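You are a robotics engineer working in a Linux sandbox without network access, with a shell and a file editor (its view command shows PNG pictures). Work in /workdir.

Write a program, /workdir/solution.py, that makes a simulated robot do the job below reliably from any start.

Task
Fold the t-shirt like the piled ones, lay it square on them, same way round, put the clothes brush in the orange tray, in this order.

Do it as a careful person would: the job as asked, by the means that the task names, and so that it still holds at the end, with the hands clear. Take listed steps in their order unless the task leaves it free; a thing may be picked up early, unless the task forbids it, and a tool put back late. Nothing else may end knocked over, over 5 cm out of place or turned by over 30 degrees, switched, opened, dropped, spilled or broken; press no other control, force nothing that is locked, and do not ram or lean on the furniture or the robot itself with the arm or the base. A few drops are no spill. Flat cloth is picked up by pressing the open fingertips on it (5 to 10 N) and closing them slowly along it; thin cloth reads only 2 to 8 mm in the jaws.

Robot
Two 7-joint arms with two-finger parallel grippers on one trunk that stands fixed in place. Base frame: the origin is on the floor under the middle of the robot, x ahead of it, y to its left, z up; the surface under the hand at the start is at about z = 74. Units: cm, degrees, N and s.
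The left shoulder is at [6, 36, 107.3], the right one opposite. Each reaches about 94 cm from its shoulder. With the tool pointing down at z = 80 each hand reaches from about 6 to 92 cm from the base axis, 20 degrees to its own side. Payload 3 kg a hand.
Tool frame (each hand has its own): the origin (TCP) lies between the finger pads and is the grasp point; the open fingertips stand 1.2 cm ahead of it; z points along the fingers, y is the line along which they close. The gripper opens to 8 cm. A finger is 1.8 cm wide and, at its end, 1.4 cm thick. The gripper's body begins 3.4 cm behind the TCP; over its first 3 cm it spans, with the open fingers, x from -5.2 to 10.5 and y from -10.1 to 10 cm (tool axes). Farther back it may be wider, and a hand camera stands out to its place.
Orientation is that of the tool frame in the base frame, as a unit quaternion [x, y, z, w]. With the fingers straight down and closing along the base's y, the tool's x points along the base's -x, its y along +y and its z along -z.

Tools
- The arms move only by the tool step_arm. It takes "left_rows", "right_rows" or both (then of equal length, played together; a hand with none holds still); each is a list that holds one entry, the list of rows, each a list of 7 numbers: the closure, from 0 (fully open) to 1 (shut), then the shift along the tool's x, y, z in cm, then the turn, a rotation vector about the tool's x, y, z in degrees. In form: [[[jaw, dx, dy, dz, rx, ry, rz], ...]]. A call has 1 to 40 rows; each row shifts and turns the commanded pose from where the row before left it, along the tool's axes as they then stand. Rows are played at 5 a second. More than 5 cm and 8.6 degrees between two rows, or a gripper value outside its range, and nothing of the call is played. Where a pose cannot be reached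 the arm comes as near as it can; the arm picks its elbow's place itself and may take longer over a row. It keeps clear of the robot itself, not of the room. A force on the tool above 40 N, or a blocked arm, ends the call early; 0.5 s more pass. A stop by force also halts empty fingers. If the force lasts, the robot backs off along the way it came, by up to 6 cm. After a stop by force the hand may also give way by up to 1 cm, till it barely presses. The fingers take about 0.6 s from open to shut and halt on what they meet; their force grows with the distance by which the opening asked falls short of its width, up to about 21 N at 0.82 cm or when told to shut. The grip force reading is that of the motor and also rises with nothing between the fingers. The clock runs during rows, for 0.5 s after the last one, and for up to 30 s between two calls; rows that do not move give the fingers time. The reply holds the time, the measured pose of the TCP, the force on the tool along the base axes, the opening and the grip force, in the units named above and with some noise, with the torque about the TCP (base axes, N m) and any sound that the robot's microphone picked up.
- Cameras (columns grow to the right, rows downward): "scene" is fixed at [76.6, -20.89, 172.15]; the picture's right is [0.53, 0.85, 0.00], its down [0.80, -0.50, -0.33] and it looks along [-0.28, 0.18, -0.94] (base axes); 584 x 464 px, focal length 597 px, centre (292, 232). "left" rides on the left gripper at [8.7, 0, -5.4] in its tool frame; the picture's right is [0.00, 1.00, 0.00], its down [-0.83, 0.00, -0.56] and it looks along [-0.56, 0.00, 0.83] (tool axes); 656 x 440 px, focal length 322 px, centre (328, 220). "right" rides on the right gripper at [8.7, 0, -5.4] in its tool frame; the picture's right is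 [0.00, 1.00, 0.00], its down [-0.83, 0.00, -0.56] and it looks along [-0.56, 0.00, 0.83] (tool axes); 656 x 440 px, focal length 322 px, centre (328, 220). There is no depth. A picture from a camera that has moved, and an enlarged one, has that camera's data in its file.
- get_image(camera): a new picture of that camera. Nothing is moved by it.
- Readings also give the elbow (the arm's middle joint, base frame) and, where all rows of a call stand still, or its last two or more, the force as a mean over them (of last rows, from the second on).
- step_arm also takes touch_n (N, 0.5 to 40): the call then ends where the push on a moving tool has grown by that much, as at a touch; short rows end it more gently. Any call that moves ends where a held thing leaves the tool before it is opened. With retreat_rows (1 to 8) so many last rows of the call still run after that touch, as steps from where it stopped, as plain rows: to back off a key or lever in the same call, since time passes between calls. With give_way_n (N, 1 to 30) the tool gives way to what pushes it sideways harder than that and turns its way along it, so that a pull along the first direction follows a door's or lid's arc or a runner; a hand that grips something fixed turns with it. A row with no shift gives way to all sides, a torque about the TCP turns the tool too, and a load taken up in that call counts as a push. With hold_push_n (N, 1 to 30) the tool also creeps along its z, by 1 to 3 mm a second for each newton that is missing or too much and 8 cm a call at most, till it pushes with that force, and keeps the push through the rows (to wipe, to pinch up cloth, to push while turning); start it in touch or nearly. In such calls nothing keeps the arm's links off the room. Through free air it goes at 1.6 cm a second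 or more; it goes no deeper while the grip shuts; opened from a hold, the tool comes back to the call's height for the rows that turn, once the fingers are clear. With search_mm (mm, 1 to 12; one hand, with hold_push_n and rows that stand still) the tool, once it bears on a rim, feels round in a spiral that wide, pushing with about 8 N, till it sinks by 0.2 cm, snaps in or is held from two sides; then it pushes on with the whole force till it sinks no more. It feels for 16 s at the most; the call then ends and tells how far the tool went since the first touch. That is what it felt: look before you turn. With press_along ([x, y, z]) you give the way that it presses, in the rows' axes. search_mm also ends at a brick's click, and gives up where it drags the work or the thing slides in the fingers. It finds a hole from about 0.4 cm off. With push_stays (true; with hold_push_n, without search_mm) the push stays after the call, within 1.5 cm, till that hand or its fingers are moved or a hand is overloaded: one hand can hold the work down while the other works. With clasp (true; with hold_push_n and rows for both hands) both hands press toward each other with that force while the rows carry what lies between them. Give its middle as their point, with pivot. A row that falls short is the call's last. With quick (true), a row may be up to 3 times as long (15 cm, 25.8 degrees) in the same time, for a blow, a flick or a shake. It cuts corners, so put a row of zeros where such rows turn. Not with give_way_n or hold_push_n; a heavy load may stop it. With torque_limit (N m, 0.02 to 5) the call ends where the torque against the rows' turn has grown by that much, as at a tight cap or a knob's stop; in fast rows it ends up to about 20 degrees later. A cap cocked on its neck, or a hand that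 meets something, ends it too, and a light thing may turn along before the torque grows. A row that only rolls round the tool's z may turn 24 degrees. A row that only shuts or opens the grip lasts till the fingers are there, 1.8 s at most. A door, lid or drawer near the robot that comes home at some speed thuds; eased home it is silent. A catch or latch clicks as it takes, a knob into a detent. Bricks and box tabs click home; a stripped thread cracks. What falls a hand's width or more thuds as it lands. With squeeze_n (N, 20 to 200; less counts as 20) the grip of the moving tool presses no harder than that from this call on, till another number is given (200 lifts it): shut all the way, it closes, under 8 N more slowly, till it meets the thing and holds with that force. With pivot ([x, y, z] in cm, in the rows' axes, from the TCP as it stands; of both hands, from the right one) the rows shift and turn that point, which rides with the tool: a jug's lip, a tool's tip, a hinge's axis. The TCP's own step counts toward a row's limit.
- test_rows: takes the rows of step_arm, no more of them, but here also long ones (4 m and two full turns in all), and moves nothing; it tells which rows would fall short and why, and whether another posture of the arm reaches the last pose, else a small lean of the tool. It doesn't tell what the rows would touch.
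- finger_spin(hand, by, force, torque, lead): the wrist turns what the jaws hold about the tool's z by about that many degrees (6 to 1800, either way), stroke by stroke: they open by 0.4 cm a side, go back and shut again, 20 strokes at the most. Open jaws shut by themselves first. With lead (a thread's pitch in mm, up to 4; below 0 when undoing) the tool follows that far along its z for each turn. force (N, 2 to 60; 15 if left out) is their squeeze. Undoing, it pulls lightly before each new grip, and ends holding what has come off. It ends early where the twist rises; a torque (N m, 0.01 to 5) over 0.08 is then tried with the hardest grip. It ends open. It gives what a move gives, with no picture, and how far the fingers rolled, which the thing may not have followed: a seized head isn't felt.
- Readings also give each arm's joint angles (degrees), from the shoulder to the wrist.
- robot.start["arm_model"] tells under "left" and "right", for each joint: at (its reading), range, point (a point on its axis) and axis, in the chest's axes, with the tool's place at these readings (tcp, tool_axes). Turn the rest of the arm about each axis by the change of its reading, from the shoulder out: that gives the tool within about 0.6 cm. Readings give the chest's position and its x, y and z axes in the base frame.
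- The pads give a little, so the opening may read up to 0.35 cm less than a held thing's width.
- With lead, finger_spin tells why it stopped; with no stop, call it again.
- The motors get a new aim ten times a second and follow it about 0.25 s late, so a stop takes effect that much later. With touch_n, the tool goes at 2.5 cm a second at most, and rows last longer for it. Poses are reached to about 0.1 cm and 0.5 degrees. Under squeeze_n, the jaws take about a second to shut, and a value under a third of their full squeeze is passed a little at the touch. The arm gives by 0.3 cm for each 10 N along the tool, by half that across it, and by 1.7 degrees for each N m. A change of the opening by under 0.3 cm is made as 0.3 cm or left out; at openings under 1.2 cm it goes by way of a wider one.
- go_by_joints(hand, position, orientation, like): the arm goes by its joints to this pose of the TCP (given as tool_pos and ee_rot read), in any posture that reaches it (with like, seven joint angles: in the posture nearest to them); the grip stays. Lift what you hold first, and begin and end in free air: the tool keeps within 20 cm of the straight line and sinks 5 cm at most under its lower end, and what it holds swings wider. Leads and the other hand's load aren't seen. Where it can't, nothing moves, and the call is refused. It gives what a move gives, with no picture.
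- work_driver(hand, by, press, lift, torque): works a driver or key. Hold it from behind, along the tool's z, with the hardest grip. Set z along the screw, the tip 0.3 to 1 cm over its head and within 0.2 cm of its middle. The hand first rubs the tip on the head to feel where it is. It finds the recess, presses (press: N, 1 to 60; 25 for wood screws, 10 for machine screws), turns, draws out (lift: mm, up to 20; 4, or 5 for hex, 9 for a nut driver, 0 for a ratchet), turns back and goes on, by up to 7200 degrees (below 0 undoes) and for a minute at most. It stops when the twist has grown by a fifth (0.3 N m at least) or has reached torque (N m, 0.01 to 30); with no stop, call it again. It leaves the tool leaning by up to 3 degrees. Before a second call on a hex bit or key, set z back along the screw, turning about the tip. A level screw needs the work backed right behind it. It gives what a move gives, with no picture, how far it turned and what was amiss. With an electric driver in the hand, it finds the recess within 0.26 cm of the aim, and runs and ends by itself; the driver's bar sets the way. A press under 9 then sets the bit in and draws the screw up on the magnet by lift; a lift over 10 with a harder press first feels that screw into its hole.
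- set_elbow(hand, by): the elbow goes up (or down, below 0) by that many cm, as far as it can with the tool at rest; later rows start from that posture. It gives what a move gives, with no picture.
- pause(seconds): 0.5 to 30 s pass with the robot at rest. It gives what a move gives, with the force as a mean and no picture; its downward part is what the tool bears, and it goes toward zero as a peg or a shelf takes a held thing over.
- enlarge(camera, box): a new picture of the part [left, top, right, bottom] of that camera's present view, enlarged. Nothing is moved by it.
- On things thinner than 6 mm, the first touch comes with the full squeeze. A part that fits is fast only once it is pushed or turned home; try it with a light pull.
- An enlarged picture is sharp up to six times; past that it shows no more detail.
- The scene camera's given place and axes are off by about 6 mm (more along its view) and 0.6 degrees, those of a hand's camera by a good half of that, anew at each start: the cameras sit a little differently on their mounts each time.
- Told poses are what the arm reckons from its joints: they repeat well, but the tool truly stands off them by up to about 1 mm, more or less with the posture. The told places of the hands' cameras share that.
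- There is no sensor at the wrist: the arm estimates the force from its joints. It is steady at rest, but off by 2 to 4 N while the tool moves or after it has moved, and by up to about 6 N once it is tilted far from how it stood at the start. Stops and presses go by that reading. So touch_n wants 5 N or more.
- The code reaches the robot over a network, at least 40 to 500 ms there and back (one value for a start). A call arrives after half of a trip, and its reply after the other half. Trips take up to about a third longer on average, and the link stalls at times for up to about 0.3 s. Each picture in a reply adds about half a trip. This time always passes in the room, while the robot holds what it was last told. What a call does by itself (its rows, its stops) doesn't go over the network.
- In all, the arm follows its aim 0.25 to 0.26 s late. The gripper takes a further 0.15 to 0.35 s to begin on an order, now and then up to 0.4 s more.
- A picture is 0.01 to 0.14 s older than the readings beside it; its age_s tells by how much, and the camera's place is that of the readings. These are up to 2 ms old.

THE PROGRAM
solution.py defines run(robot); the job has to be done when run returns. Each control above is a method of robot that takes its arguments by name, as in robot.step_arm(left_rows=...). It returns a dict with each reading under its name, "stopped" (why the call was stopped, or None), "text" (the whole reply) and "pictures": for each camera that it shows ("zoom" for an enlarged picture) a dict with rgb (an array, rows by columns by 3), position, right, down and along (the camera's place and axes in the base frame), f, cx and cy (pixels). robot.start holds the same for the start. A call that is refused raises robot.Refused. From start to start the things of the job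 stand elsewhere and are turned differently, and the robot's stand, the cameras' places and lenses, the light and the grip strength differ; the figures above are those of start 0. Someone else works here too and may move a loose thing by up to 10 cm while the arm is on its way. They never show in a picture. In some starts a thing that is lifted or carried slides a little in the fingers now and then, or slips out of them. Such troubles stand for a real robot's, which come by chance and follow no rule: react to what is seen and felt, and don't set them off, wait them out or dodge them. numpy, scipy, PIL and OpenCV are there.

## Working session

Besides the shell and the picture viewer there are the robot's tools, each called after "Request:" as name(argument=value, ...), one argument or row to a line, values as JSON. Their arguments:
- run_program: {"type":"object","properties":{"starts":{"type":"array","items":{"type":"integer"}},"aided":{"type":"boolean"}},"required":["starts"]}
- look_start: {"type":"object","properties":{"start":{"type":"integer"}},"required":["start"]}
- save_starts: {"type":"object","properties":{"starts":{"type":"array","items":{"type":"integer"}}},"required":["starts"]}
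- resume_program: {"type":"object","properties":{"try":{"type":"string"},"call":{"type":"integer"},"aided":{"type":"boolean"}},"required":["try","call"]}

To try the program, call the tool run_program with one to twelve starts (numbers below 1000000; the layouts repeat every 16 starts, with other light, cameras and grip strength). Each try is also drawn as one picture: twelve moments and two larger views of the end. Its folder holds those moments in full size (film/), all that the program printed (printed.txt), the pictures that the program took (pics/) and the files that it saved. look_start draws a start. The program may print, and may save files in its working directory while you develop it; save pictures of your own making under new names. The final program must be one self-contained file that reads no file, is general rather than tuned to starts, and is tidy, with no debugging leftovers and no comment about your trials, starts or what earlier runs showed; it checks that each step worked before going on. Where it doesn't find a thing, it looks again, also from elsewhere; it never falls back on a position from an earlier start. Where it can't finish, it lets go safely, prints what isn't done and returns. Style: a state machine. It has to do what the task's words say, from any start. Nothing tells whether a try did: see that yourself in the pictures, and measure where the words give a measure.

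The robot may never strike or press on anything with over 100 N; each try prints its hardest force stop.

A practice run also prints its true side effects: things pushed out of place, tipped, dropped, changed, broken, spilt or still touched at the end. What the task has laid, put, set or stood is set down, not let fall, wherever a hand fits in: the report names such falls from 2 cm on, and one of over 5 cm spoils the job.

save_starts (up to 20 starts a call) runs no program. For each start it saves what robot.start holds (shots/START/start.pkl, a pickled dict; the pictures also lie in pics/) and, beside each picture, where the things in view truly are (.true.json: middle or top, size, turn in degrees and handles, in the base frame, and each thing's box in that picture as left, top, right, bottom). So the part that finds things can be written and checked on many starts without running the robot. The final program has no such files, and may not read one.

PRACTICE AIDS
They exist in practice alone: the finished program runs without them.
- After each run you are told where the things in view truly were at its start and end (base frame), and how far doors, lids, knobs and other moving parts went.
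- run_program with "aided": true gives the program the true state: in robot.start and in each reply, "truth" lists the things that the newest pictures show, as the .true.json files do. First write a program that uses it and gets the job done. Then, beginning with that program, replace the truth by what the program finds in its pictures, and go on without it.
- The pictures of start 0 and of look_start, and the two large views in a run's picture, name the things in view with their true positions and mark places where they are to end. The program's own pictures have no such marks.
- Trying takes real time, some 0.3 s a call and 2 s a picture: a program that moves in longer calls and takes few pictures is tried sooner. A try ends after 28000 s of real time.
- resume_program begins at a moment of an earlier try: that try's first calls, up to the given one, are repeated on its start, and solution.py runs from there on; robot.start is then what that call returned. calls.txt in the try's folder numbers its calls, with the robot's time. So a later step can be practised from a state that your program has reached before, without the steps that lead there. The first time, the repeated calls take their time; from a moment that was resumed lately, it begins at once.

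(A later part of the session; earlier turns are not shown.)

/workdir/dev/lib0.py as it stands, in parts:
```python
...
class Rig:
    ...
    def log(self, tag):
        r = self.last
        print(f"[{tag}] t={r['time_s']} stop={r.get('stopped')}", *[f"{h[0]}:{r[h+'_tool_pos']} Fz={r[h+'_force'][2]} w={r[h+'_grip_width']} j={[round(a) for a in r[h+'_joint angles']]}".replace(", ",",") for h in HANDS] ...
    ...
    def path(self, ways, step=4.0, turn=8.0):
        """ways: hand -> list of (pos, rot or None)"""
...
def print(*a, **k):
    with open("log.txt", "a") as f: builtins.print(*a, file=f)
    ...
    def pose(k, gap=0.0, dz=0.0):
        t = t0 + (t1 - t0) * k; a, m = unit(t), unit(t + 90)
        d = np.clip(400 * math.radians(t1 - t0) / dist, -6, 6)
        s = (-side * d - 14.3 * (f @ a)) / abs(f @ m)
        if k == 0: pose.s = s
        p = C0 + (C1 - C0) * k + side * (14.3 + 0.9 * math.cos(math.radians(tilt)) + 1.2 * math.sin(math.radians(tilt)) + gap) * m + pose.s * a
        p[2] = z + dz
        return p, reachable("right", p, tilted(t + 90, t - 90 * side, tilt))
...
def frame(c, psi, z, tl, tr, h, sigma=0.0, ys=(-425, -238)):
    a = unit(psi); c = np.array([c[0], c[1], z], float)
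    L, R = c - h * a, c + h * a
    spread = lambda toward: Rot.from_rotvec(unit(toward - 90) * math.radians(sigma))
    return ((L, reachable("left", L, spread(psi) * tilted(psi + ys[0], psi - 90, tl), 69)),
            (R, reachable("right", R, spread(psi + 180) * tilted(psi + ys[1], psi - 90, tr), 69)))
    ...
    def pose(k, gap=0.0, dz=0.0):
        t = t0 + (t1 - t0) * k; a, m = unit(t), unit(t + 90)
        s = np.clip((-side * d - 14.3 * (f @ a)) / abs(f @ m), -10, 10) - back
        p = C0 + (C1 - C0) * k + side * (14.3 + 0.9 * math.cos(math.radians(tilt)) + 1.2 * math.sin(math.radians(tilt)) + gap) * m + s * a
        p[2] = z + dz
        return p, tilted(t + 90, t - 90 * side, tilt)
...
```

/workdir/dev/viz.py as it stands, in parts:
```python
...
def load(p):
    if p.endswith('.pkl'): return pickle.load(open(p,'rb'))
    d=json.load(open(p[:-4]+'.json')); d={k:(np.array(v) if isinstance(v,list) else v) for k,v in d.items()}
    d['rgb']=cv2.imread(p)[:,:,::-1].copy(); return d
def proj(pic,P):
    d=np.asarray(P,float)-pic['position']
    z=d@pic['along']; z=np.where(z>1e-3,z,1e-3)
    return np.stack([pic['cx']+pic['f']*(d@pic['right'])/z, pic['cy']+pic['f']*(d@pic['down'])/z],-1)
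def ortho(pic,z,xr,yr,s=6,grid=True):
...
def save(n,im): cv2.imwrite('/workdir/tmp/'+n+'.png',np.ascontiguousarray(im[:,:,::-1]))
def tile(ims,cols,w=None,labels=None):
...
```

View /workdir/tmp/a.png

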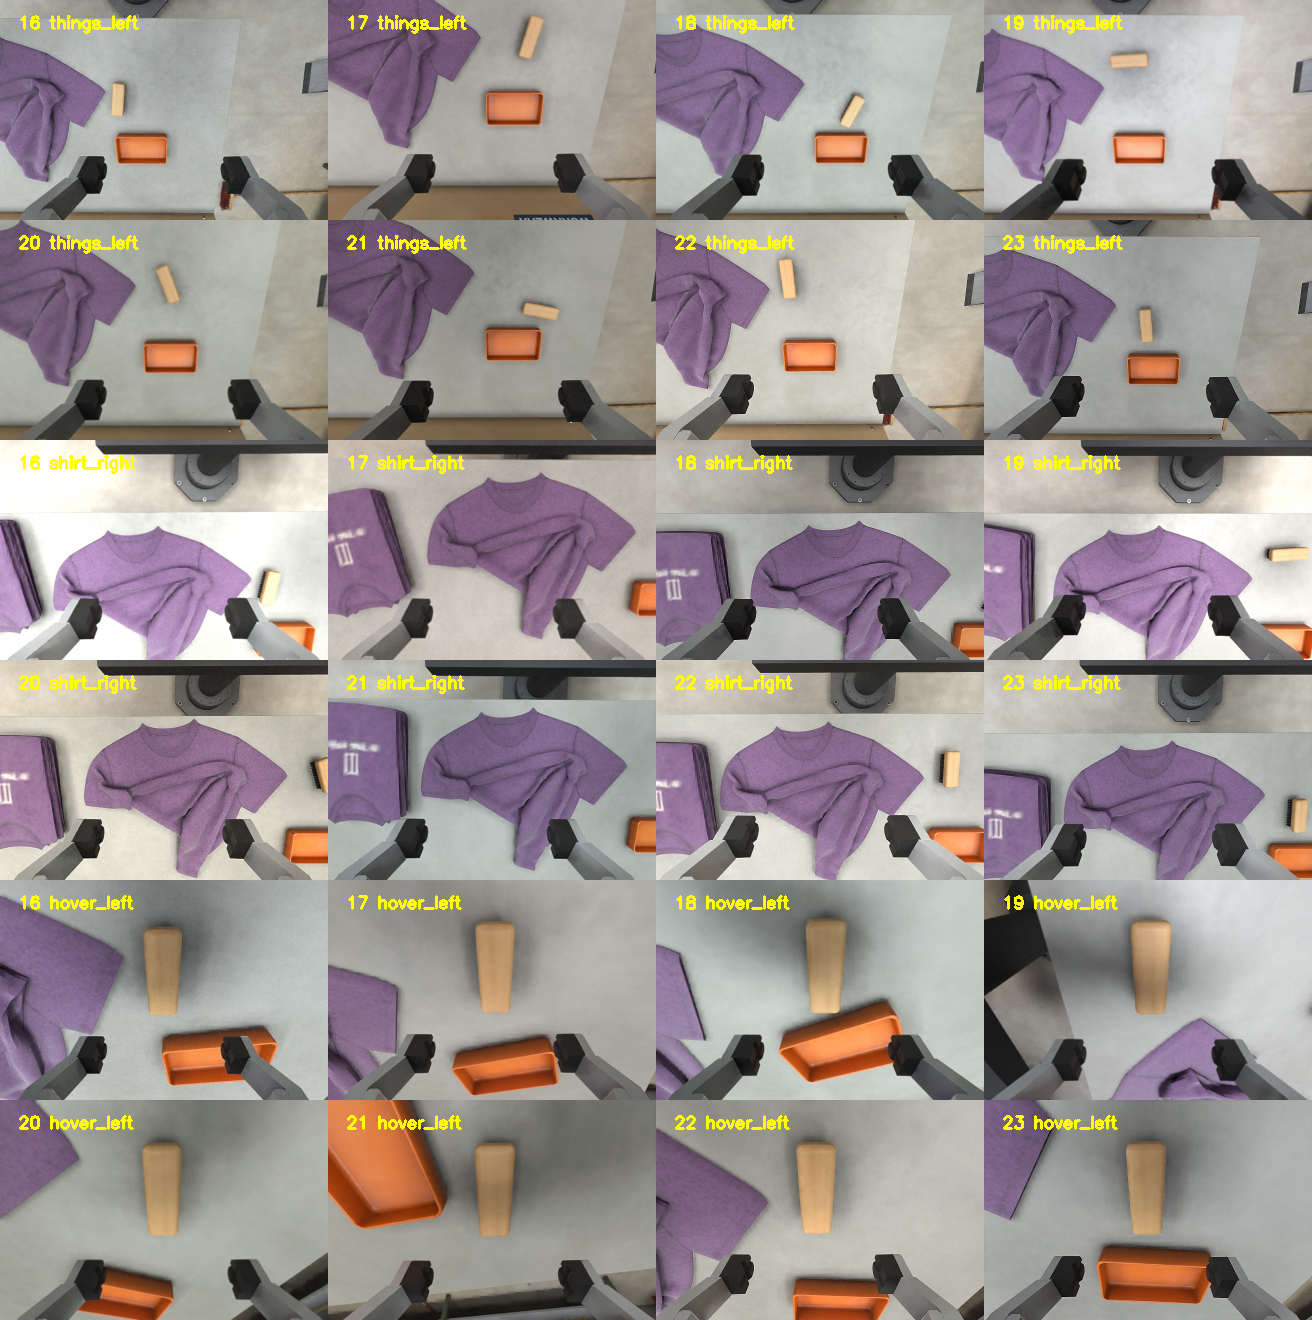

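```bash
cd /workdir/dev; python3 - <<'E'
from viz import *
import math
from scipy.ndimage import map_coordinates
def unit(d): return np.array([math.cos(math.radians(d)),math.sin(math.radians(d)),0])
def purple(pic):
    im = np.log(cv2.GaussianBlur(pic["rgb"].astype(np.float32), (0, 0), 0.8) + 8)
    c = im[..., 0] + im[..., 2] - 2 * im[..., 1]
    c-= np.median(c[im[..., 1] > np.percentile(im[..., 1], 70)])
    return c/np.median(c[c>0.3])
ims=[]
np.set_printoptions(linewidth=200,precision=1,suppress=True)
ls=np.arange(0,31,1.0); acc=[]
for s in (18,21,22,23):
    p=load(glob.glob(f'/workdir/runs/040_start{s}/snap_*shirt_right.pkl')[0])
    n=np.array([t for t in p['truth'] if t['name'].startswith('purple')][0]['neck'])
    O=n+[-2.3,-0.05,0]; c=purple(p); a,m=unit(4.4),unit(94.4); d=np.arange(-3,25,.05)
    row=[]
    for l in np.r_[-ls[::-1],ls]:
        uv=proj(p,O+l*m+d[:,None]*a)-.5
        v=map_coordinates(c,[uv[:,1],uv[:,0]],order=1); row.append(d[np.argmax(v>.5)])
    acc.append(row)
    if s==22: ims.append(ortho(p,74.2,(26,70),(-72,6),12))
acc=np.mean(acc,0); print('l    ',ls); print('right',acc[:31][::-1]); print('left ',acc[31:])
acc=[];w=[];f=[]
for s in range(16,24):
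    p=load(glob.glob(f'/workdir/runs/040_start{s}/snap_*pile_right.pkl')[0])
    b=[t for t in p['truth'] if t['name'].startswith('folded')][0]; C=np.array([*b['centre'][:2],79.3]); t=b['yaw']+90
    c=purple(p); a,m=unit(t),unit(t+90); d=np.arange(22,5,-.05)
    def edge(o,v):
        uv=proj(p,o+d[:,None]*v)-.5
        return d[np.argmax(map_coordinates(c,[uv[:,1],uv[:,0]],order=1)>.5)]
    acc.append([edge(C+l*m,a) for l in np.arange(-13,14)]); w.append([[edge(C+k*a,sg*m) for k in (-16,-8,0,8,13)] for sg in (1,-1)]); f.append([edge(C+l*m,-a) for l in (-12,-6,0,6,12)])
print(np.median(acc,0)); print(np.median(w,0)); print(np.median(f,0))
save('a',ims[0])
E
```

```text
l     [ 0.  1.  2.  3.  4.  5.  6.  7.  8.  9. 10. 11. 12. 13. 14. 15. 16. 17. 18. 19. 20. 21. 22. 23. 24. 25. 26. 27. 28. 29. 30.]
right [ 2.4  2.4  2.3  2.2  2.1  1.9  1.6  1.2  0.4  1.4  2.1  2.6  3.   3.4  3.9  4.3  4.8  5.2  5.7  6.2  6.7  7.3  8.   8.8  9.7 10.8 12.4 14.3 17.  20.6 -3. ]
left  [ 2.4  2.4  2.3  2.1  1.9  1.7  1.3  0.7  0.5  1.6  2.1  2.5  2.9  3.2  3.7  4.1  4.4  4.9  5.3  5.7  6.1  6.7  7.3  8.   8.8  9.5 10.2 11.  11.8 12.6 13.4]
[14.7 14.9 15.1 15.3 15.6 16.3 17.1 16.7 16.4 16.1 15.9 15.8 15.7 15.6 15.7 15.7 15.8 16.  16.1 16.5 16.9 16.3 15.4 15.  14.8 14.7 14.5]
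[[13.3 22.  22.  14.2 13.9]
 [13.6 13.4 13.6 13.8 13.8]]
[17.7 18.2 18.2 17.9 17.4]
```

View /workdir/tmp/a.png

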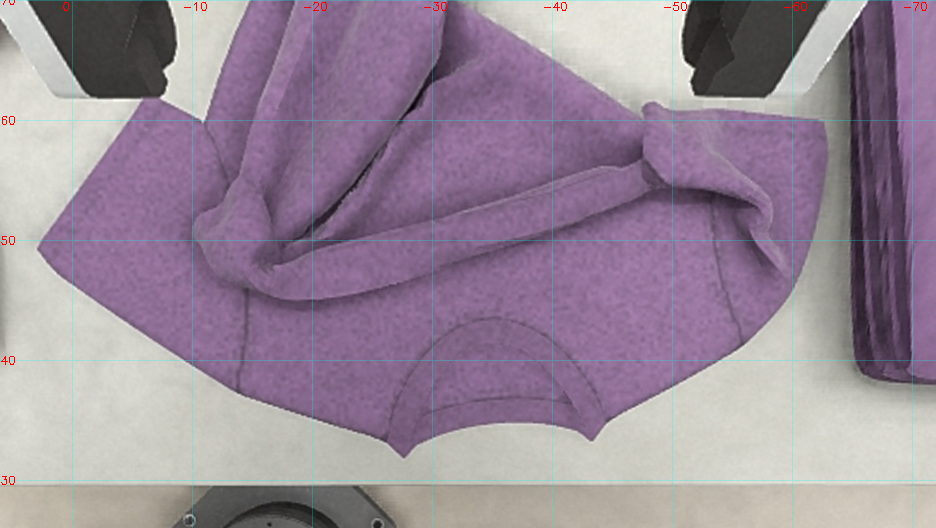

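```bash
cd /workdir; python3 - <<'E'
import pickle,numpy as np
print({tuple(np.round(pickle.load(open(f'shots/{s}/start.pkl','rb'))['chest position'],1)) for s in range(16)})
d=pickle.load(open('shots/0/start.pkl','rb')); print(list(d)); am=d['arm_model']['left']; print([j['range'] for j in (am['joints'] if 'joints' in am else am)] if not isinstance(am,dict) or 'joints' in am else am)
E
grep -h straddle runs/035_*/log.txt | sed 's/.*l:/l:/' | cut -c1-170
cat > dev/main.py <<'E'
"""Fold the t-shirt, lay it square on the pile, then put the clothes brush in the tray.

The shirt is lifted by its shoulders and laid down folded in half. Both hands then take it
along one side fold and lay it on the pile in a to-and-fro sweep that turns both sides
under. The left arm cannot reach the pile, so the pile is slid near for this and slid
back afterwards. Units are cm, degrees and N, in the base frame.
"""
import math
from collections import Counter, namedtuple

import cv2
import numpy as np
from scipy.ndimage import map_coordinates
from scipy.optimize import minimize
from scipy.spatial.transform import Rotation

HANDS = ("left", "right")
SHOULDER = {"left": np.array([6.0, 36.0, 107.3]), "right": np.array([6.0, -36.0, 107.3])}
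REST = {"left": np.array([46.0, 36.0, 106.0]), "right": np.array([46.0, -40.0, 106.0])}
REST_POSTURE = [0, -18, 0, 140, 0, 58, 0]
CAMERA_MOUNT = np.array([8.7, 0.0, -5.4])
SPAN_MIN, SPAN_MAX = 27.0, 69.0
TABLE = 74.0

# Half of the flat shirt's top edge, as (depth behind the collar's points, distance from the middle).
SEAM = np.array([(2.6, 0), (2.4, 3), (2.0, 5), (1.3, 6.5), (0, 7.8), (1.7, 9), (2.3, 10),
                 (4.0, 14), (5.7, 18), (6.6, 20), (7.85, 22)])
SHIRT_LENGTH = 68.5
SHIRT_HALF_WIDTH = 24.5
# Half of a piled shirt's outline, as (distance toward the collar, distance from the middle).
PILED = np.array([(-18.2, 0), (-18.2, 5), (-17.6, 12.5), (-16.5, 13.7), (13.5, 13.8), (14.7, 13),
                  (15.3, 10), (17.1, 7), (15.9, 4), (15.7, 0)])
FOLDED_LENGTH, FOLDED_WIDTH = 36.3, 28.6
PILE_TOP = TABLE + 5.9
BRUSH_SIZE = (11.0, 3.8, 3.6)
TRAY_SIZE = (18.0, 11.0, 3.5)

SHOULDER_GRIP = (9.1, 22.0)
SIDE_FOLD = 13.3

Place = namedtuple("Place", "at turn")
HalfFold = namedtuple("HalfFold", "collar seam_end fold_end length")


class Trouble(Exception):
    """A step that cannot be completed."""


# ---------------------------------------------------------------- geometry

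def unit(bearing):
    return np.array([math.cos(math.radians(bearing)), math.sin(math.radians(bearing)), 0.0])


def bearing_of(vector):
    return math.degrees(math.atan2(vector[1], vector[0]))


def wrap(angle, period=360.0):
    return (angle + period / 2) % period - period / 2


def level(point, z):
    return np.array([point[0], point[1], z], float)


def apart(a, b):
    return math.hypot(a[0] - b[0], a[1] - b[1])


def spot(place, ahead, left, z):
    """The point at these distances ahead of and to the left of a place, at height z."""
    return level(place.at + ahead * unit(place.turn) + left * unit(place.turn + 90), z)


def leaning(toward, by):
    """The turn that leans the fingertips of a hanging tool toward a bearing."""
    return Rotation.from_rotvec(unit(toward - 90) * math.radians(by))


def tool(yaw, lean=0.0, toward=None):
    """A hanging tool. At yaw 0 it closes along y and has its camera on the robot's side."""
    hanging = Rotation.from_euler("yz", [180, yaw], degrees=True)
    return leaning(yaw if toward is None else toward, lean) * hanging


def arm_span(hand, point, turn):
    """How far the arm has to stretch from shoulder to wrist for this pose."""
    axis = turn.apply([0, 0, 1])
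    wrist = point - 20.7 * axis - SHOULDER[hand]
    along = wrist @ axis
    return math.hypot(along, math.sqrt(max(wrist @ wrist - along ** 2, 0)) - 8.8)


def within_reach(hand, point, turn):
    """The pose, with the tool leaned just enough for the arm to take it."""
    outward = bearing_of(point - SHOULDER[hand])
    if arm_span(hand, point, turn) < SPAN_MIN:
        turns = [turn * Rotation.from_euler("y", by, degrees=True) for by in range(26)]
    else:
        turns = [leaning(outward, by) * turn for by in range(70)]
    for candidate in turns:
        if SPAN_MIN <= arm_span(hand, point, candidate) <= SPAN_MAX:
            return point, candidate
    return point, turns[-1]


def viewpoint(hand, target, height, yaw):
    """A pose whose camera sees the target clear of the fingers, from as steeply above as can be."""
    for back in range(3, 70, 2):
        turn = tool(yaw, math.degrees(math.atan2(back, height)) - 23)
        point = target + [0, 0, height] - back * unit(yaw) - turn.apply(CAMERA_MOUNT)
        if arm_span(hand, point, turn) < SPAN_MAX - 2:
            break
    return point, turn


# ---------------------------------------------------------------- vision

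class View:
    """One picture, with its colours measured against the bare table's."""

    def __init__(self, picture):
        self.picture = picture
        self.light = np.log(cv2.GaussianBlur(picture["rgb"].astype(np.float32), (0, 0), 0.8) + 8)
        green = self.light[..., 1]
        red, blue = self.light[..., 0] - green, self.light[..., 2] - green
        plain = (red + blue < 0.22) & (np.abs(red - blue) < 0.45)
        if plain.any():
            plain &= green >= np.median(green[plain])
            red, blue = red - np.median(red[plain]), blue - np.median(blue[plain])
        purple = np.where(blue > 0.03, red + blue, 0)
        full = np.median(purple[purple > 0.25]) if (purple > 0.25).any() else 1.0
        self.cloth = np.clip((purple / full - 0.2) / 0.6, 0, 1)
        orange = (red > 0.36) & (blue < -0.2)
        self.orange = orange.astype(np.float32)
        self.wood = ((blue < -0.14) & (red > 0.02) & ~orange).astype(np.float32)

    def sample(self, layer, points):
        """The layer's values where these points of the room appear; 0 outside the picture."""
        camera = self.picture
        rays = np.asarray(points, float) - camera["position"]
        scale = camera["f"] / np.maximum(rays @ camera["along"], 1e-3)
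        column = camera["cx"] - 0.5 + scale * (rays @ camera["right"])
        row = camera["cy"] - 0.5 + scale * (rays @ camera["down"])
        return map_coordinates(layer, [row, column], order=1)

    def footprint(self, layer, x, y, heights):
        """How surely a body of this colour stands over (x, y) at all these heights."""
        x, y = np.broadcast_arrays(x, y)
        return np.min([self.sample(layer, np.stack([x, y, np.full(x.shape, z)], -1)) for z in heights], axis=0)

    def cloth_ends(self, start, heading, limit):
        """Distance from start, which lies on cloth, to where the cloth ends in this direction."""
        steps = np.arange(0, limit, 0.1)
        bare = self.sample(self.cloth, start + steps[:, None] * unit(heading)) < 0.5
        bare = np.convolve(bare, np.ones(8), "valid") > 7.5
        return steps[np.argmax(bare)] if bare.any() else limit


def fit_outline(view, half, heights, around, within, turns):
    """The place where a mirrored outline best parts cloth from table, and how well it does (0 to 1)."""
    line = np.vstack([half[:0:-1] * [1, -1], half]) @ [1, 1j]
    run_up = np.r_[0, np.cumsum(np.abs(np.diff(line)))]
    line = np.interp(np.arange(0, run_up[-1], 0.8), run_up, line)
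    inward = -1j * np.diff(line) / np.abs(np.diff(line))
    line = (line[1:] + line[:-1]) / 2

    def score(x, y, turn, gap, every=1):
        sides = np.array([line + gap * inward, line - gap * inward])[:, ::every]
        points = np.asarray(x + 1j * y)[..., None, None] + sides * np.exp(1j * math.radians(turn))
        cloth = view.footprint(view.cloth, points.real, points.imag, heights).mean(-1)
        return cloth[..., 0] - cloth[..., 1]

    x, y = np.meshgrid(*[np.arange(c - within, c + within + 0.1) for c in around[:2]])
    coarse = np.array([score(x, y, turn, 1.3, 3) for turn in turns])
    k, i, j = np.unravel_index(coarse.argmax(), coarse.shape)
    best = np.array([x[i, j], y[i, j], turns[k]], float)
    best = minimize(lambda p: -sum(score(*p, gap) for gap in (0.15, 0.4, 0.8, 1.3)), best, method="Nelder-Mead",
                    options={"initial_simplex": best + np.vstack([np.zeros(3), np.diag([0.8, 0.8, 3.0])]),
                             "xatol": 0.02, "fatol": 0.002}).x
    return Place(level(best, 0), best[2]), float(score(*best, 1.0))


def find_collar(view, around, within, half_width=22):
    """The middle between the collar's points of the loose shirt, turned toward its hem."""
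    half = SEAM[SEAM[:, 1] <= half_width]
    place, quality = fit_outline(view, half, [TABLE + 0.25], around, within, np.arange(-36, 37, 4))
    return place if quality > 0.8 else None


def find_pile(view, around, within, top=PILE_TOP - 0.6, least=0.7):
    """The pile's middle, turned toward its collars."""
    place, quality = fit_outline(view, PILED, [TABLE + 1, top], around, within, np.arange(-36, 37, 4))
    return place if quality > least else None


def find_half_fold(view, around):
    """The shirt folded in half, with both ends of the line where its right side is to be turned under."""
    collar = find_collar(view, around, 10, half_width=14)
    if collar is None:
        return None
    length = 29 + view.cloth_ends(spot(collar, 29, -SIDE_FOLD, TABLE + 1.2), collar.turn, 18)
    side = 15 + view.cloth_ends(spot(collar, length - 3.5, -15, TABLE + 0.8), collar.turn - 90, 16)
    shear = np.clip(side - SHIRT_HALF_WIDTH, -3, 3)
    seam = np.interp(SIDE_FOLD, SEAM[:, 1], SEAM[:, 0])
    return HalfFold(collar, spot(collar, seam, -SIDE_FOLD, 0), spot(collar, length, -SIDE_FOLD - shear, 0), length)


def find_box(view, layer, heights, size, slack):
    """The place of the patch of this colour that best fits a length and width."""
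    cell = 0.2
    y, x = np.meshgrid(np.arange(-40, 80, cell), np.arange(12, 100, cell))
    mask = (view.footprint(layer, x, y, heights) > 0.5).astype(np.uint8)
    mask = cv2.morphologyEx(mask, cv2.MORPH_OPEN, cv2.getStructuringElement(cv2.MORPH_ELLIPSE, (5, 5)))
    best, least = None, slack
    for contour in cv2.findContours(mask, cv2.RETR_EXTERNAL, cv2.CHAIN_APPROX_NONE)[0]:
        corners = cv2.boxPoints(cv2.minAreaRect(contour))[:, ::-1] * cell + [x[0, 0], y[0, 0]]
        short, long = sorted(np.diff(corners[:3], axis=0), key=np.linalg.norm)
        misfit = max(abs(np.linalg.norm(long) - size[0]), abs(np.linalg.norm(short) - size[1]))
        if misfit < least:
            best, least = Place(level(corners.mean(0), 0), wrap(bearing_of(long), 180)), misfit
    return best


def find_brush(view, foot=TABLE):
    return find_box(view, view.wood, [foot + 2.2, foot + BRUSH_SIZE[2] - 0.2], BRUSH_SIZE, 2.6)


def find_tray(view):
    return find_box(view, view.orange, [TABLE + 1.5, TABLE + TRAY_SIZE[2]], TRAY_SIZE, 3.0)


def find_table_edge(view, collar):
    """The x of the table's near edge: the first straight line between the collar and the robot."""
    x, y = np.meshgrid(collar.at[0] - np.arange(0.5, 10, 0.1), collar.at[1] + np.arange(-24, 25.0))
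    strip = np.array([view.footprint(view.light[..., c], x, y, [TABLE]) for c in range(3)])
    step = np.abs(np.median(strip[..., 6:] - strip[..., :-6], axis=1)).sum(0)
    if step.max() < 0.06:
        return collar.at[0] - 1
    first = np.argmax(step > 0.06)
    return x[0, first + np.argmax(step[first:first + 8]) + 3]


def overhang(view, pile):
    """How far the cloth seen from above reaches past the pile's sides and ends."""
    top = PILE_TOP + 1.5
    probes = [(spot(pile, along, side * 11, top), pile.turn + side * 90, FOLDED_WIDTH / 2 - 11)
              for side in (1, -1) for along in range(-16, 17, 2)]
    probes += [(spot(pile, end * 12, across, top), pile.turn + 90 - end * 90, 6.6)
               for end in (1, -1) for across in range(-12, 13, 2)]
    return max(view.cloth_ends(start, heading, 20) - inside for start, heading, inside in probes)


def find_print(view, pile, z):
    """The middle of the white print on the topmost shirt, as distances ahead and left of the pile's."""
    along, across = np.meshgrid(np.arange(-14, 9, 0.2), np.arange(-12, 12, 0.2))
    points = spot(pile, 0, 0, z) + along[..., None] * unit(pile.turn) + across[..., None] * unit(pile.turn + 90)
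    green = view.sample(view.light[..., 1], points)
    white = (green > np.median(green) + 0.25) & (view.sample(view.cloth, points) < 0.6)
    return np.array([along[white].mean(), across[white].mean()]) if white.sum() > 100 else None


# ---------------------------------------------------------------- motion

class Arms:
    """Both arms, driven through way points given as (position, orientation) in the base frame."""

    def __init__(self, robot):
        self.robot, self.now = robot, robot.start
        self.closure = dict.fromkeys(HANDS, 0.0)

    def at(self, hand):
        return np.array(self.now[hand + "_tool_pos"], float)

    def turn(self, hand):
        return Rotation.from_quat(self.now[hand + "_ee_rot"])

    def width(self, hand):
        return self.now[hand + "_grip_width"]

    def rows(self, ways, step):
        """Rows through the way points for each hand, and the way point that each row leads to."""
        last = {hand: (self.at(hand), self.turn(hand)) for hand in ways}
        rows, leads_to = {hand: [] for hand in ways}, []
        for index, goals in enumerate(zip(*ways.values())):
            legs = {hand: (goal[0] - last[hand][0], (last[hand][1].inv() * goal[1]).as_rotvec(degrees=True))
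                    for hand, goal in zip(ways, goals)}
            count = max(math.ceil(max(np.linalg.norm(shift) / step, np.linalg.norm(spin) / 8.4, 1))
                        for shift, spin in legs.values())
            for hand, (shift, spin) in legs.items():
                for k in range(count):
                    axes = last[hand][1] * Rotation.from_rotvec(spin * k / count, degrees=True)
                    rows[hand].append([self.closure[hand], *(axes.inv().apply(shift) / count).tolist(),
                                       *(spin / count).tolist()])
            last = dict(zip(ways, goals))
            leads_to += [index] * count
        return rows, leads_to

    def move(self, step=4.9, touch=None, **ways):
        """Go through the way points at `step` cm a row. Tells whether the last one was reached unhindered."""
        options = {"touch_n": touch} if touch else {}
        for _ in range(12):
            rows, leads_to = self.rows(ways, step)
            self.now = self.robot.step_arm(**{hand + "_rows": [r[:40]] for hand, r in rows.items()}, **options)
            if self.now["stopped"]:
                return False
            short = re.search(r"out of reach[^\n]*?row (\d+)", self.now["text"])
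            played = int(short.group(1)) if short else 40
            if played >= len(leads_to):
                break
            going_on = leads_to[played] if not short else min(leads_to[played - 1] + 1, leads_to[-1])
            ways = {hand: way[going_on:] for hand, way in ways.items()}
        return all(np.linalg.norm(self.at(hand) - way[-1][0]) < 1.5 for hand, way in ways.items())

    def must_move(self, step=4.9, **ways):
        if not self.move(step, **ways):
            raise Trouble(self.now["stopped"] or "a pose was out of reach")

    def shift(self, step=4.9, **offsets):
        """Move by a list of offsets from the present position, without turning."""
        return self.move(step, **{hand: [(self.at(hand) + offset, self.turn(hand)) for offset in way]
                                  for hand, way in offsets.items()})

    def set_opening(self, **openings):
        """The opening that the fingers take with the next move."""
        self.closure.update({hand: 1 - opening / 8 for hand, opening in openings.items()})

    def grip(self, **openings):
        self.set_opening(**openings)
        self.now = self.robot.step_arm(**{hand + "_rows": [[[self.closure[hand]] + [0] * 6]] for hand in openings})

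    def pinch(self, **drifts):
        """Press the open fingertips on the cloth and shut them slowly, each hand drifting by a vector."""
        rows = {}
        for hand, drift in drifts.items():
            dx, dy, _ = (self.turn(hand).inv().apply(drift) / 6).tolist()
            closing = np.linspace(self.closure[hand], 1, 7).tolist()
            rows[hand + "_rows"] = [[[closing[0]] + [0] * 6] + [[c, dx, dy, 0, 0, 0, 0] for c in closing[1:]]
                                    + [[1] + [0] * 6]]
            self.closure[hand] = 1.0
        self.now = self.robot.step_arm(**rows, hold_push_n=7)

    def rise(self, *hands, z=TABLE + 24):
        low = {hand: [[0, 0, z - self.at(hand)[2]]] for hand in hands if self.at(hand)[2] < z - 1}
        if low:
            self.shift(**low)

    def rest(self, *hands):
        """Bring empty hands up and out of the way, open and in the arms' plain posture."""
        self.rise(*hands)
        for hand in hands:
            try:
                self.now = self.robot.go_by_joints(hand=hand, position=REST[hand].tolist(),
                                                   orientation=[0, 1, 0, 0], like=REST_POSTURE)
            except self.robot.Refused:
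                self.move(**{hand: [(REST[hand], tool(0))]})

    def picture(self, hand):
        return View(self.robot.get_image(camera=hand)["pictures"][hand])

    def look(self, hand, target, height=52, yaw=0):
        self.rise(hand)
        self.set_opening(**{hand: 8})
        self.move(**{hand: [viewpoint(hand, target, height, yaw)]})
        return self.picture(hand)

    def search(self, hand, what, find, target, yaw=0):
        """Look for a thing at the target, then from other places around it."""
        for offset in ((0, 0, 0), (-9, 0, 3), (6, -12, 3), (6, 12, 3), (14, 0, 0)):
            found = find(self.look(hand, target + offset, yaw=yaw))
            if found is not None:
                return found
        raise Trouble(f"the {what} was not found")
E
sed -i 's/^import math$/import math\nimport re/' dev/main.py
cat > dev/vtest.py <<'E'
import sys,glob,pickle,time; sys.path.insert(0,'/workdir/dev')
from main import *
L=lambda f:pickle.load(open(f,'rb'))
def tr(p,n): 
    t=[t for t in p['truth'] if t['name'].startswith(n)]; return t[0] if t else None
def err(f,t,per=180,off=0):
    if f is None or t is None: return (f is not None, t is not None)
    return np.round([*(f.at[:2]-t['centre'][:2]),wrap(f.turn-t['yaw']-off,per)],1).tolist()
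print(tool(20,-15).as_quat(), (Rotation.from_euler('z',20,degrees=True)*Rotation.from_euler('y',15,degrees=True)*Rotation.from_matrix(np.diag([-1.,1,-1]))).as_quat())
print(within_reach('right',np.array([33,-41.5,75.6]),tool(30))[1].apply([0,0,1]))
for d in sorted(glob.glob('/workdir/runs/040_*')):
    t0=time.time()
    p=L(glob.glob(d+'/*things_left.pkl')[0]); v=View(p); o=['brush',err(find_brush(v),tr(p,'clothes')),'tray',err(find_tray(v),tr(p,'orange'))]; edge=tr(p,'orange')['centre'][0]-42
    p=L(glob.glob(d+'/*hover_left.pkl')[0]); v=View(p); o+=['hover',err(find_brush(v),tr(p,'clothes'))]
    p=L(glob.glob(d+'/*shirt_right.pkl')[0]); v=View(p); c=find_collar(v,np.array([35,-30]),22)
    o+=['collar',np.round([*(spot(c,2.6,0,0)[:2]-tr(p,'purple')['neck'][:2]),c.turn],1).tolist(),'edge',round(find_table_edge(v,c)-edge,1)]
    p=L(glob.glob(d+'/*pile_right.pkl')[0]); v=View(p); f,q=fit_outline(v,PILED,[75,79.3],np.array([55,-76]),20,np.arange(-36,37,4)); o+=['pile',err(f,tr(p,'folded'),360,90),round(q,2)]
    print(d[-2:],*o,round(time.time()-t0,1))
for d in sorted(glob.glob('/workdir/runs/035_*')):
    p=L(glob.glob(d+'/*half_left.pkl')[0]); v=View(p); h=find_half_fold(v,np.array([30,10]))
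    o=[np.round(h.collar.at[:2],1),round(h.collar.turn,1),np.round(h.fold_end[:2],1),round(h.length,1)] if h else [None]
    p=L(glob.glob(d+'/*pile_right.pkl')[0]); v=View(p); f,q=fit_outline(v,PILED,[75,79.3],np.array([55,-40]),15,np.arange(-36,37,4)); o+=['pile',err(f,tr(p,'folded'),360,90),round(q,2),np.round(find_print(v,f,79.7),1)]
    p=L(glob.glob(d+'/*end_right.pkl')[0]); v=View(p); pr=find_print(v,f,81.5); o+=['end',round(overhang(v,f),1),None if pr is None else np.round(pr,1), round(fit_outline(v,PILED,[75,81],f.at,8,np.arange(-36,37,4))[1],2)]
    print(d[-3:],*o)
E
python3 dev/vtest.py
```

```text
{(np.float64(-0.0), np.float64(0.0), np.float64(107.3))}
['stopped', 'text', 'time_s', 'left_tool_pos', 'left_ee_rot', 'left_force', 'left_moment', 'left_grip_width', 'left_grasp_force', 'left_joint angles', 'left_elbow', 'right_tool_pos', 'right_ee_rot', 'right_force', 'right_moment', 'right_grip_width', 'right_grasp_force', 'right_joint angles', 'right_elbow', 'chest position', 'chest axes', 'pictures', 'arm_model']
{'at': [29.38, -5.75, 4.56, 128.87, 0.52, 56.89, 33.55], 'range': [[-164.0, 164.0], [-99.0, 99.0], [-164.0, 164.0], [6.0, 174.0], [-164.0, 164.0], [-33.0, 179.0], [-209.0, 119.0]], 'point': [[6.0, 36.0, 0.0], [6.0, 36.0, 0.0], [3.24, 37.55, 31.44], [10.05, 32.97, 32.26], [40.54, 12.6, 18.18], [40.54, 12.6, 18.18], [47.86, 7.73, 7.47]], 'axis': [[0.0, 0.0, -1.0], [0.4906, 0.8714, 0.0], [0.0872, -0.0491, -0.995], [0.558, 0.8298, 0.008], [-0.6972, 0.4636, 0.5468], [0.5539, 0.8326, 0.0003], [0.0003, -0.0005, 1.0]], 'slides': [False, False, False, False, False, False, False], 'tcp': [47.86, 7.74, -2.53], 'tool_axes': [[-1.0, 0.0014, 0.0003], [0.0014, 1.0, 0.0005], [-0.0003, 0.0005, -1.0]]}
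l:[62.4,-4.2,75.8] F=4.1 w=0.41 j=[15,56,25,85,-24,48,-198] r:[39.5,-3.3,75.7] F=5.5 w=0.71 j=[43,26,-1,142,-21,8,118]
l:[63.3,-4.1,75.6] F=8.0 w=0.76 j=[15,57,25,83,-24,49,-199] r:[38.6,-3.4,75.7] F=5.1 w=0.59 j=[46,26,-3,144,-19,7,117]
l:[63.4,-4.3,75.6] F=8.5 w=0.61 j=[15,58,25,82,-24,50,-199] r:[38.5,-3.4,75.6] F=6.0 w=0.61 j=[46,26,-3,144,-18,7,117]
l:[63.8,-4.2,75.7] F=9.8 w=0.48 j=[15,58,25,81,-24,50,-199] r:[38.3,-3.4,75.5] F=5.2 w=2.45 j=[46,26,-2,144,-19,7,117]
l:[61.9,-4.2,75.4] F=7.1 w=0.74 j=[15,56,25,86,-24,48,-197] r:[38.2,-3.3,75.6] F=8.1 w=0.52 j=[47,26,-3,144,-19,7,118]
l:[62.5,-4.2,75.4] F=6.2 w=0.47 j=[15,57,25,84,-24,48,-198] r:[38.4,-3.3,75.5] F=6.5 w=0.65 j=[48,26,-4,144,-17,6,117]
l:[61.7,-4.1,75.7] F=4.3 w=1.18 j=[15,55,25,87,-24,48,-197] r:[37.8,-3.3,75.6] F=7.7 w=0.42 j=[48,26,-3,144,-17,6,116]
l:[62.9,-4.1,75.6] F=10.1 w=0.68 j=[15,57,25,83,-24,50,-199] r:[38.3,-3.3,75.6] F=5.0 w=0.64 j=[47,26,-3,144,-19,6,117]
l:[63.4,-4.1,75.6] F=7.9 w=0.41 j=[15,58,25,82,-24,50,-199] r:[38.4,-3.3,75.6] F=5.0 w=0.64 j=[47,26,-4,144,-19,6,118]
l:[62.2,-4.0,75.6] F=5.6 w=0.53 j=[15,56,25,85,-24,49,-198] r:[38.5,-3.3,75.7] F=4.0 w=1.4 j=[45,26,-2,144,-19,7,118]
l:[62.6,-4.0,75.6] F=7.9 w=0.51 j=[15,57,25,84,-24,49,-198] r:[38.7,-3.4,75.6] F=8.0 w=0.68 j=[48,26,-4,144,-16,7,115]
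l:[63.9,-4.2,75.6] F=5.3 w=0.42 j=[15,59,25,80,-24,51,-200] r:[38.9,-3.4,75.7] F=4.5 w=0.68 j=[44,26,-1,143,-20,8,117]
[-0.17216259  0.97638259 -0.02266564 -0.12854321] [-0.17216259  0.97638259 -0.02266564 -0.12854321]
[-0.32441883 -0.1873033  -0.92718385]Traceback (most recent call last):
  File "/workdir/dev/vtest.py", line 13, in <module>
    p=L(glob.glob(d+'/*things_left.pkl')[0]); v=View(p); o=['brush',err(find_brush(v),tr(p,'clothes')),'tray',err(find_tray(v),tr(p,'orange'))]; edge=tr(p,'orange')['centre'][0]-42
                                                                                                                                                      ~~~~~~~~~~~~~~^^^^^^^^^^
TypeError: 'NoneType' object is not subscriptable
```

```bash
cd /workdir; python3 - <<'E'
import re
s=open('dev/vtest.py').read()
s=s.replace("edge=tr(p,'orange')['centre'][0]-42","edge=[35,20,35,35,30,25,30,35][int(d[-2:])-16]")
open('dev/vtest.py','w').write(s)
E
python3 dev/vtest.py
```

```text
[-0.17216259  0.97638259 -0.02266564 -0.12854321] [-0.17216259  0.97638259 -0.02266564 -0.12854321]
[-0.32441883 -0.1873033  -0.92718385]
16 brush [0.0, 0.5, -0.1] tray (True, False) hover [0.0, -0.0, -0.1] collar [-0.0, -0.0, 5.1] edge -0.0 pile [-0.2, -0.1, 0.2] 1.0 0.4
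17 brush [-0.2, 0.0, 1.0] tray [-0.4, 0.2, 0.0] hover [-0.2, 0.2, 1.1] collar [0.2, 0.3, 5.4] edge 0.1 pile [0.1, 0.4, -0.1] 1.0 0.5
18 brush [-0.5, 0.5, -0.0] tray (True, False) hover [-0.2, 0.6, 0.6] collar [0.2, -0.0, 5.4] edge 0.3 pile [-0.1, -0.0, -0.1] 1.0 0.5
19 brush [-0.2, 0.2, -1.1] tray (True, False) hover [-0.0, 0.2, 0.1] collar [0.3, 0.3, 5.4] edge 0.3 pile [0.0, 0.2, -0.6] 1.0 0.5
20 brush [0.2, 0.2, -0.2] tray (True, False) hover [0.1, 0.2, -0.2] collar [0.6, 0.1, 4.7] edge 0.6 pile [0.6, 0.3, -0.1] 1.0 0.4
21 brush [0.0, 0.0, 0.2] tray (True, False) hover [-0.2, 0.0, -0.3] collar [0.3, -0.2, 5.0] edge 0.3 pile [0.4, -0.2, -0.5] 1.0 0.5
22 brush [-0.2, -0.4, -0.1] tray (True, False) hover [-0.2, -0.4, -0.6] collar [-0.4, -0.0, 5.2] edge -0.4 pile [-0.4, -0.2, 0.6] 0.98 0.5
23 brush [-0.0, -0.1, -0.4] tray (True, False) hover [-0.2, -0.1, 0.1] collar [0.4, 0.1, 5.2] edge 0.5 pile [0.3, 0.0, 0.3] 1.0 0.5
105 [31.1 11.9] 0.1 [65.7 -1.5] 34.6 pile [-0.9, -0.2, 1.8] 0.92 [-3.9  0.8] end 4.3 [-9.6 -3.5] 0.63
121 [30.6 10.6] 1.0 [66.5 -2.6] 35.7 pile [-1.0, -0.6, 1.1] 0.77 [-4.   0.4] end 2.0 [-3.9 -0.9] 0.54
137 [30.3 10.5] -1.1 [66.5 -2.6] 36.5 pile [-0.4, 0.1, 0.6] 0.75 [-4.3  0. ] end 2.8 [-5.1  0.4] 0.7
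153 [29.9 12.1] -2.1 [67.  -2.5] 37.6 pile [-0.5, -0.4, 0.6] 0.76 [-4.   0.3] end 2.9 [-3.3 -0.2] 0.54
169 [30.1 11.3] -2.2 [65.2 -2. ] 35.6 pile [-0.1, -0.3, 0.8] 0.86 [-4.2  0.6] end 3.2 [-6.9 -4.7] 0.71
185 [29.9 11.3] -1.6 [66.1 -2.5] 36.5 pile [0.2, -0.5, -0.3] 1.0 [-4.4 -0. ] end 2.3 [-3.   0.2] 0.69
t25 [30. 10.] 2.1 [65.1 -2.3] 34.7 pile [-0.9, -0.1, 1.1] 0.76 [-4.2  0.2] end 2.9 [-4.1  0.8] 0.62
t41 None pile [-0.3, -0.7, 0.8] 0.72 [-4.1  0.2] end 2.0 [-5.1 -5.2] 0.73
t57 [29.8 12.4] -2.7 [66.7 -2.7] 37.6 pile [0.1, -0.4, 1.4] 0.74 [-4.3  0.1] end 3.4 [-2.5 -0.3] 0.56
t73 [30.2 11.4] -1.7 [65.6 -2.2] 35.8 pile [-0.4, -0.7, 0.9] 0.75 [-3.9  0.3] end 4.4 [-9.5 -5. ] 0.53
t89 [30.4 11.1] -1.0 [66.1 -2.4] 35.9 pile [-0.3, -0.1, -0.4] 0.77 [-4.3  0.2] end 2.2 [-3.6 -0.6] 0.66
rt9 [30.6  9.6] 1.4 [67.  -1.8] 36.2 pile [-0.0, -0.0, 0.2] 0.94 [-4.3 -0. ] end 1.7 [-2.7  0.2] 0.63
```

```bash
cd /workdir/dev; python3 - <<'E'
from viz import *
import main as M
ims=[];lab=[]
for s in (41,25,105,153,73,169):
    p=load(glob.glob(f'/workdir/runs/035_start{s}/snap_*half_left.pkl')[0]); v=M.View(p)
    pl,q=M.fit_outline(v,M.SEAM[M.SEAM[:,1]<=14],[74.25],np.array([30,10]),10,np.arange(-36,37,4))
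    ims.append(ortho(p,74.6,(25,72),(-24,44),6.3)); lab.append(f'{s} {q:.2f} {pl.at[:2].round(1)}')
save('a',tile(ims,3,None,lab))
E
```

```text
(no output)
```

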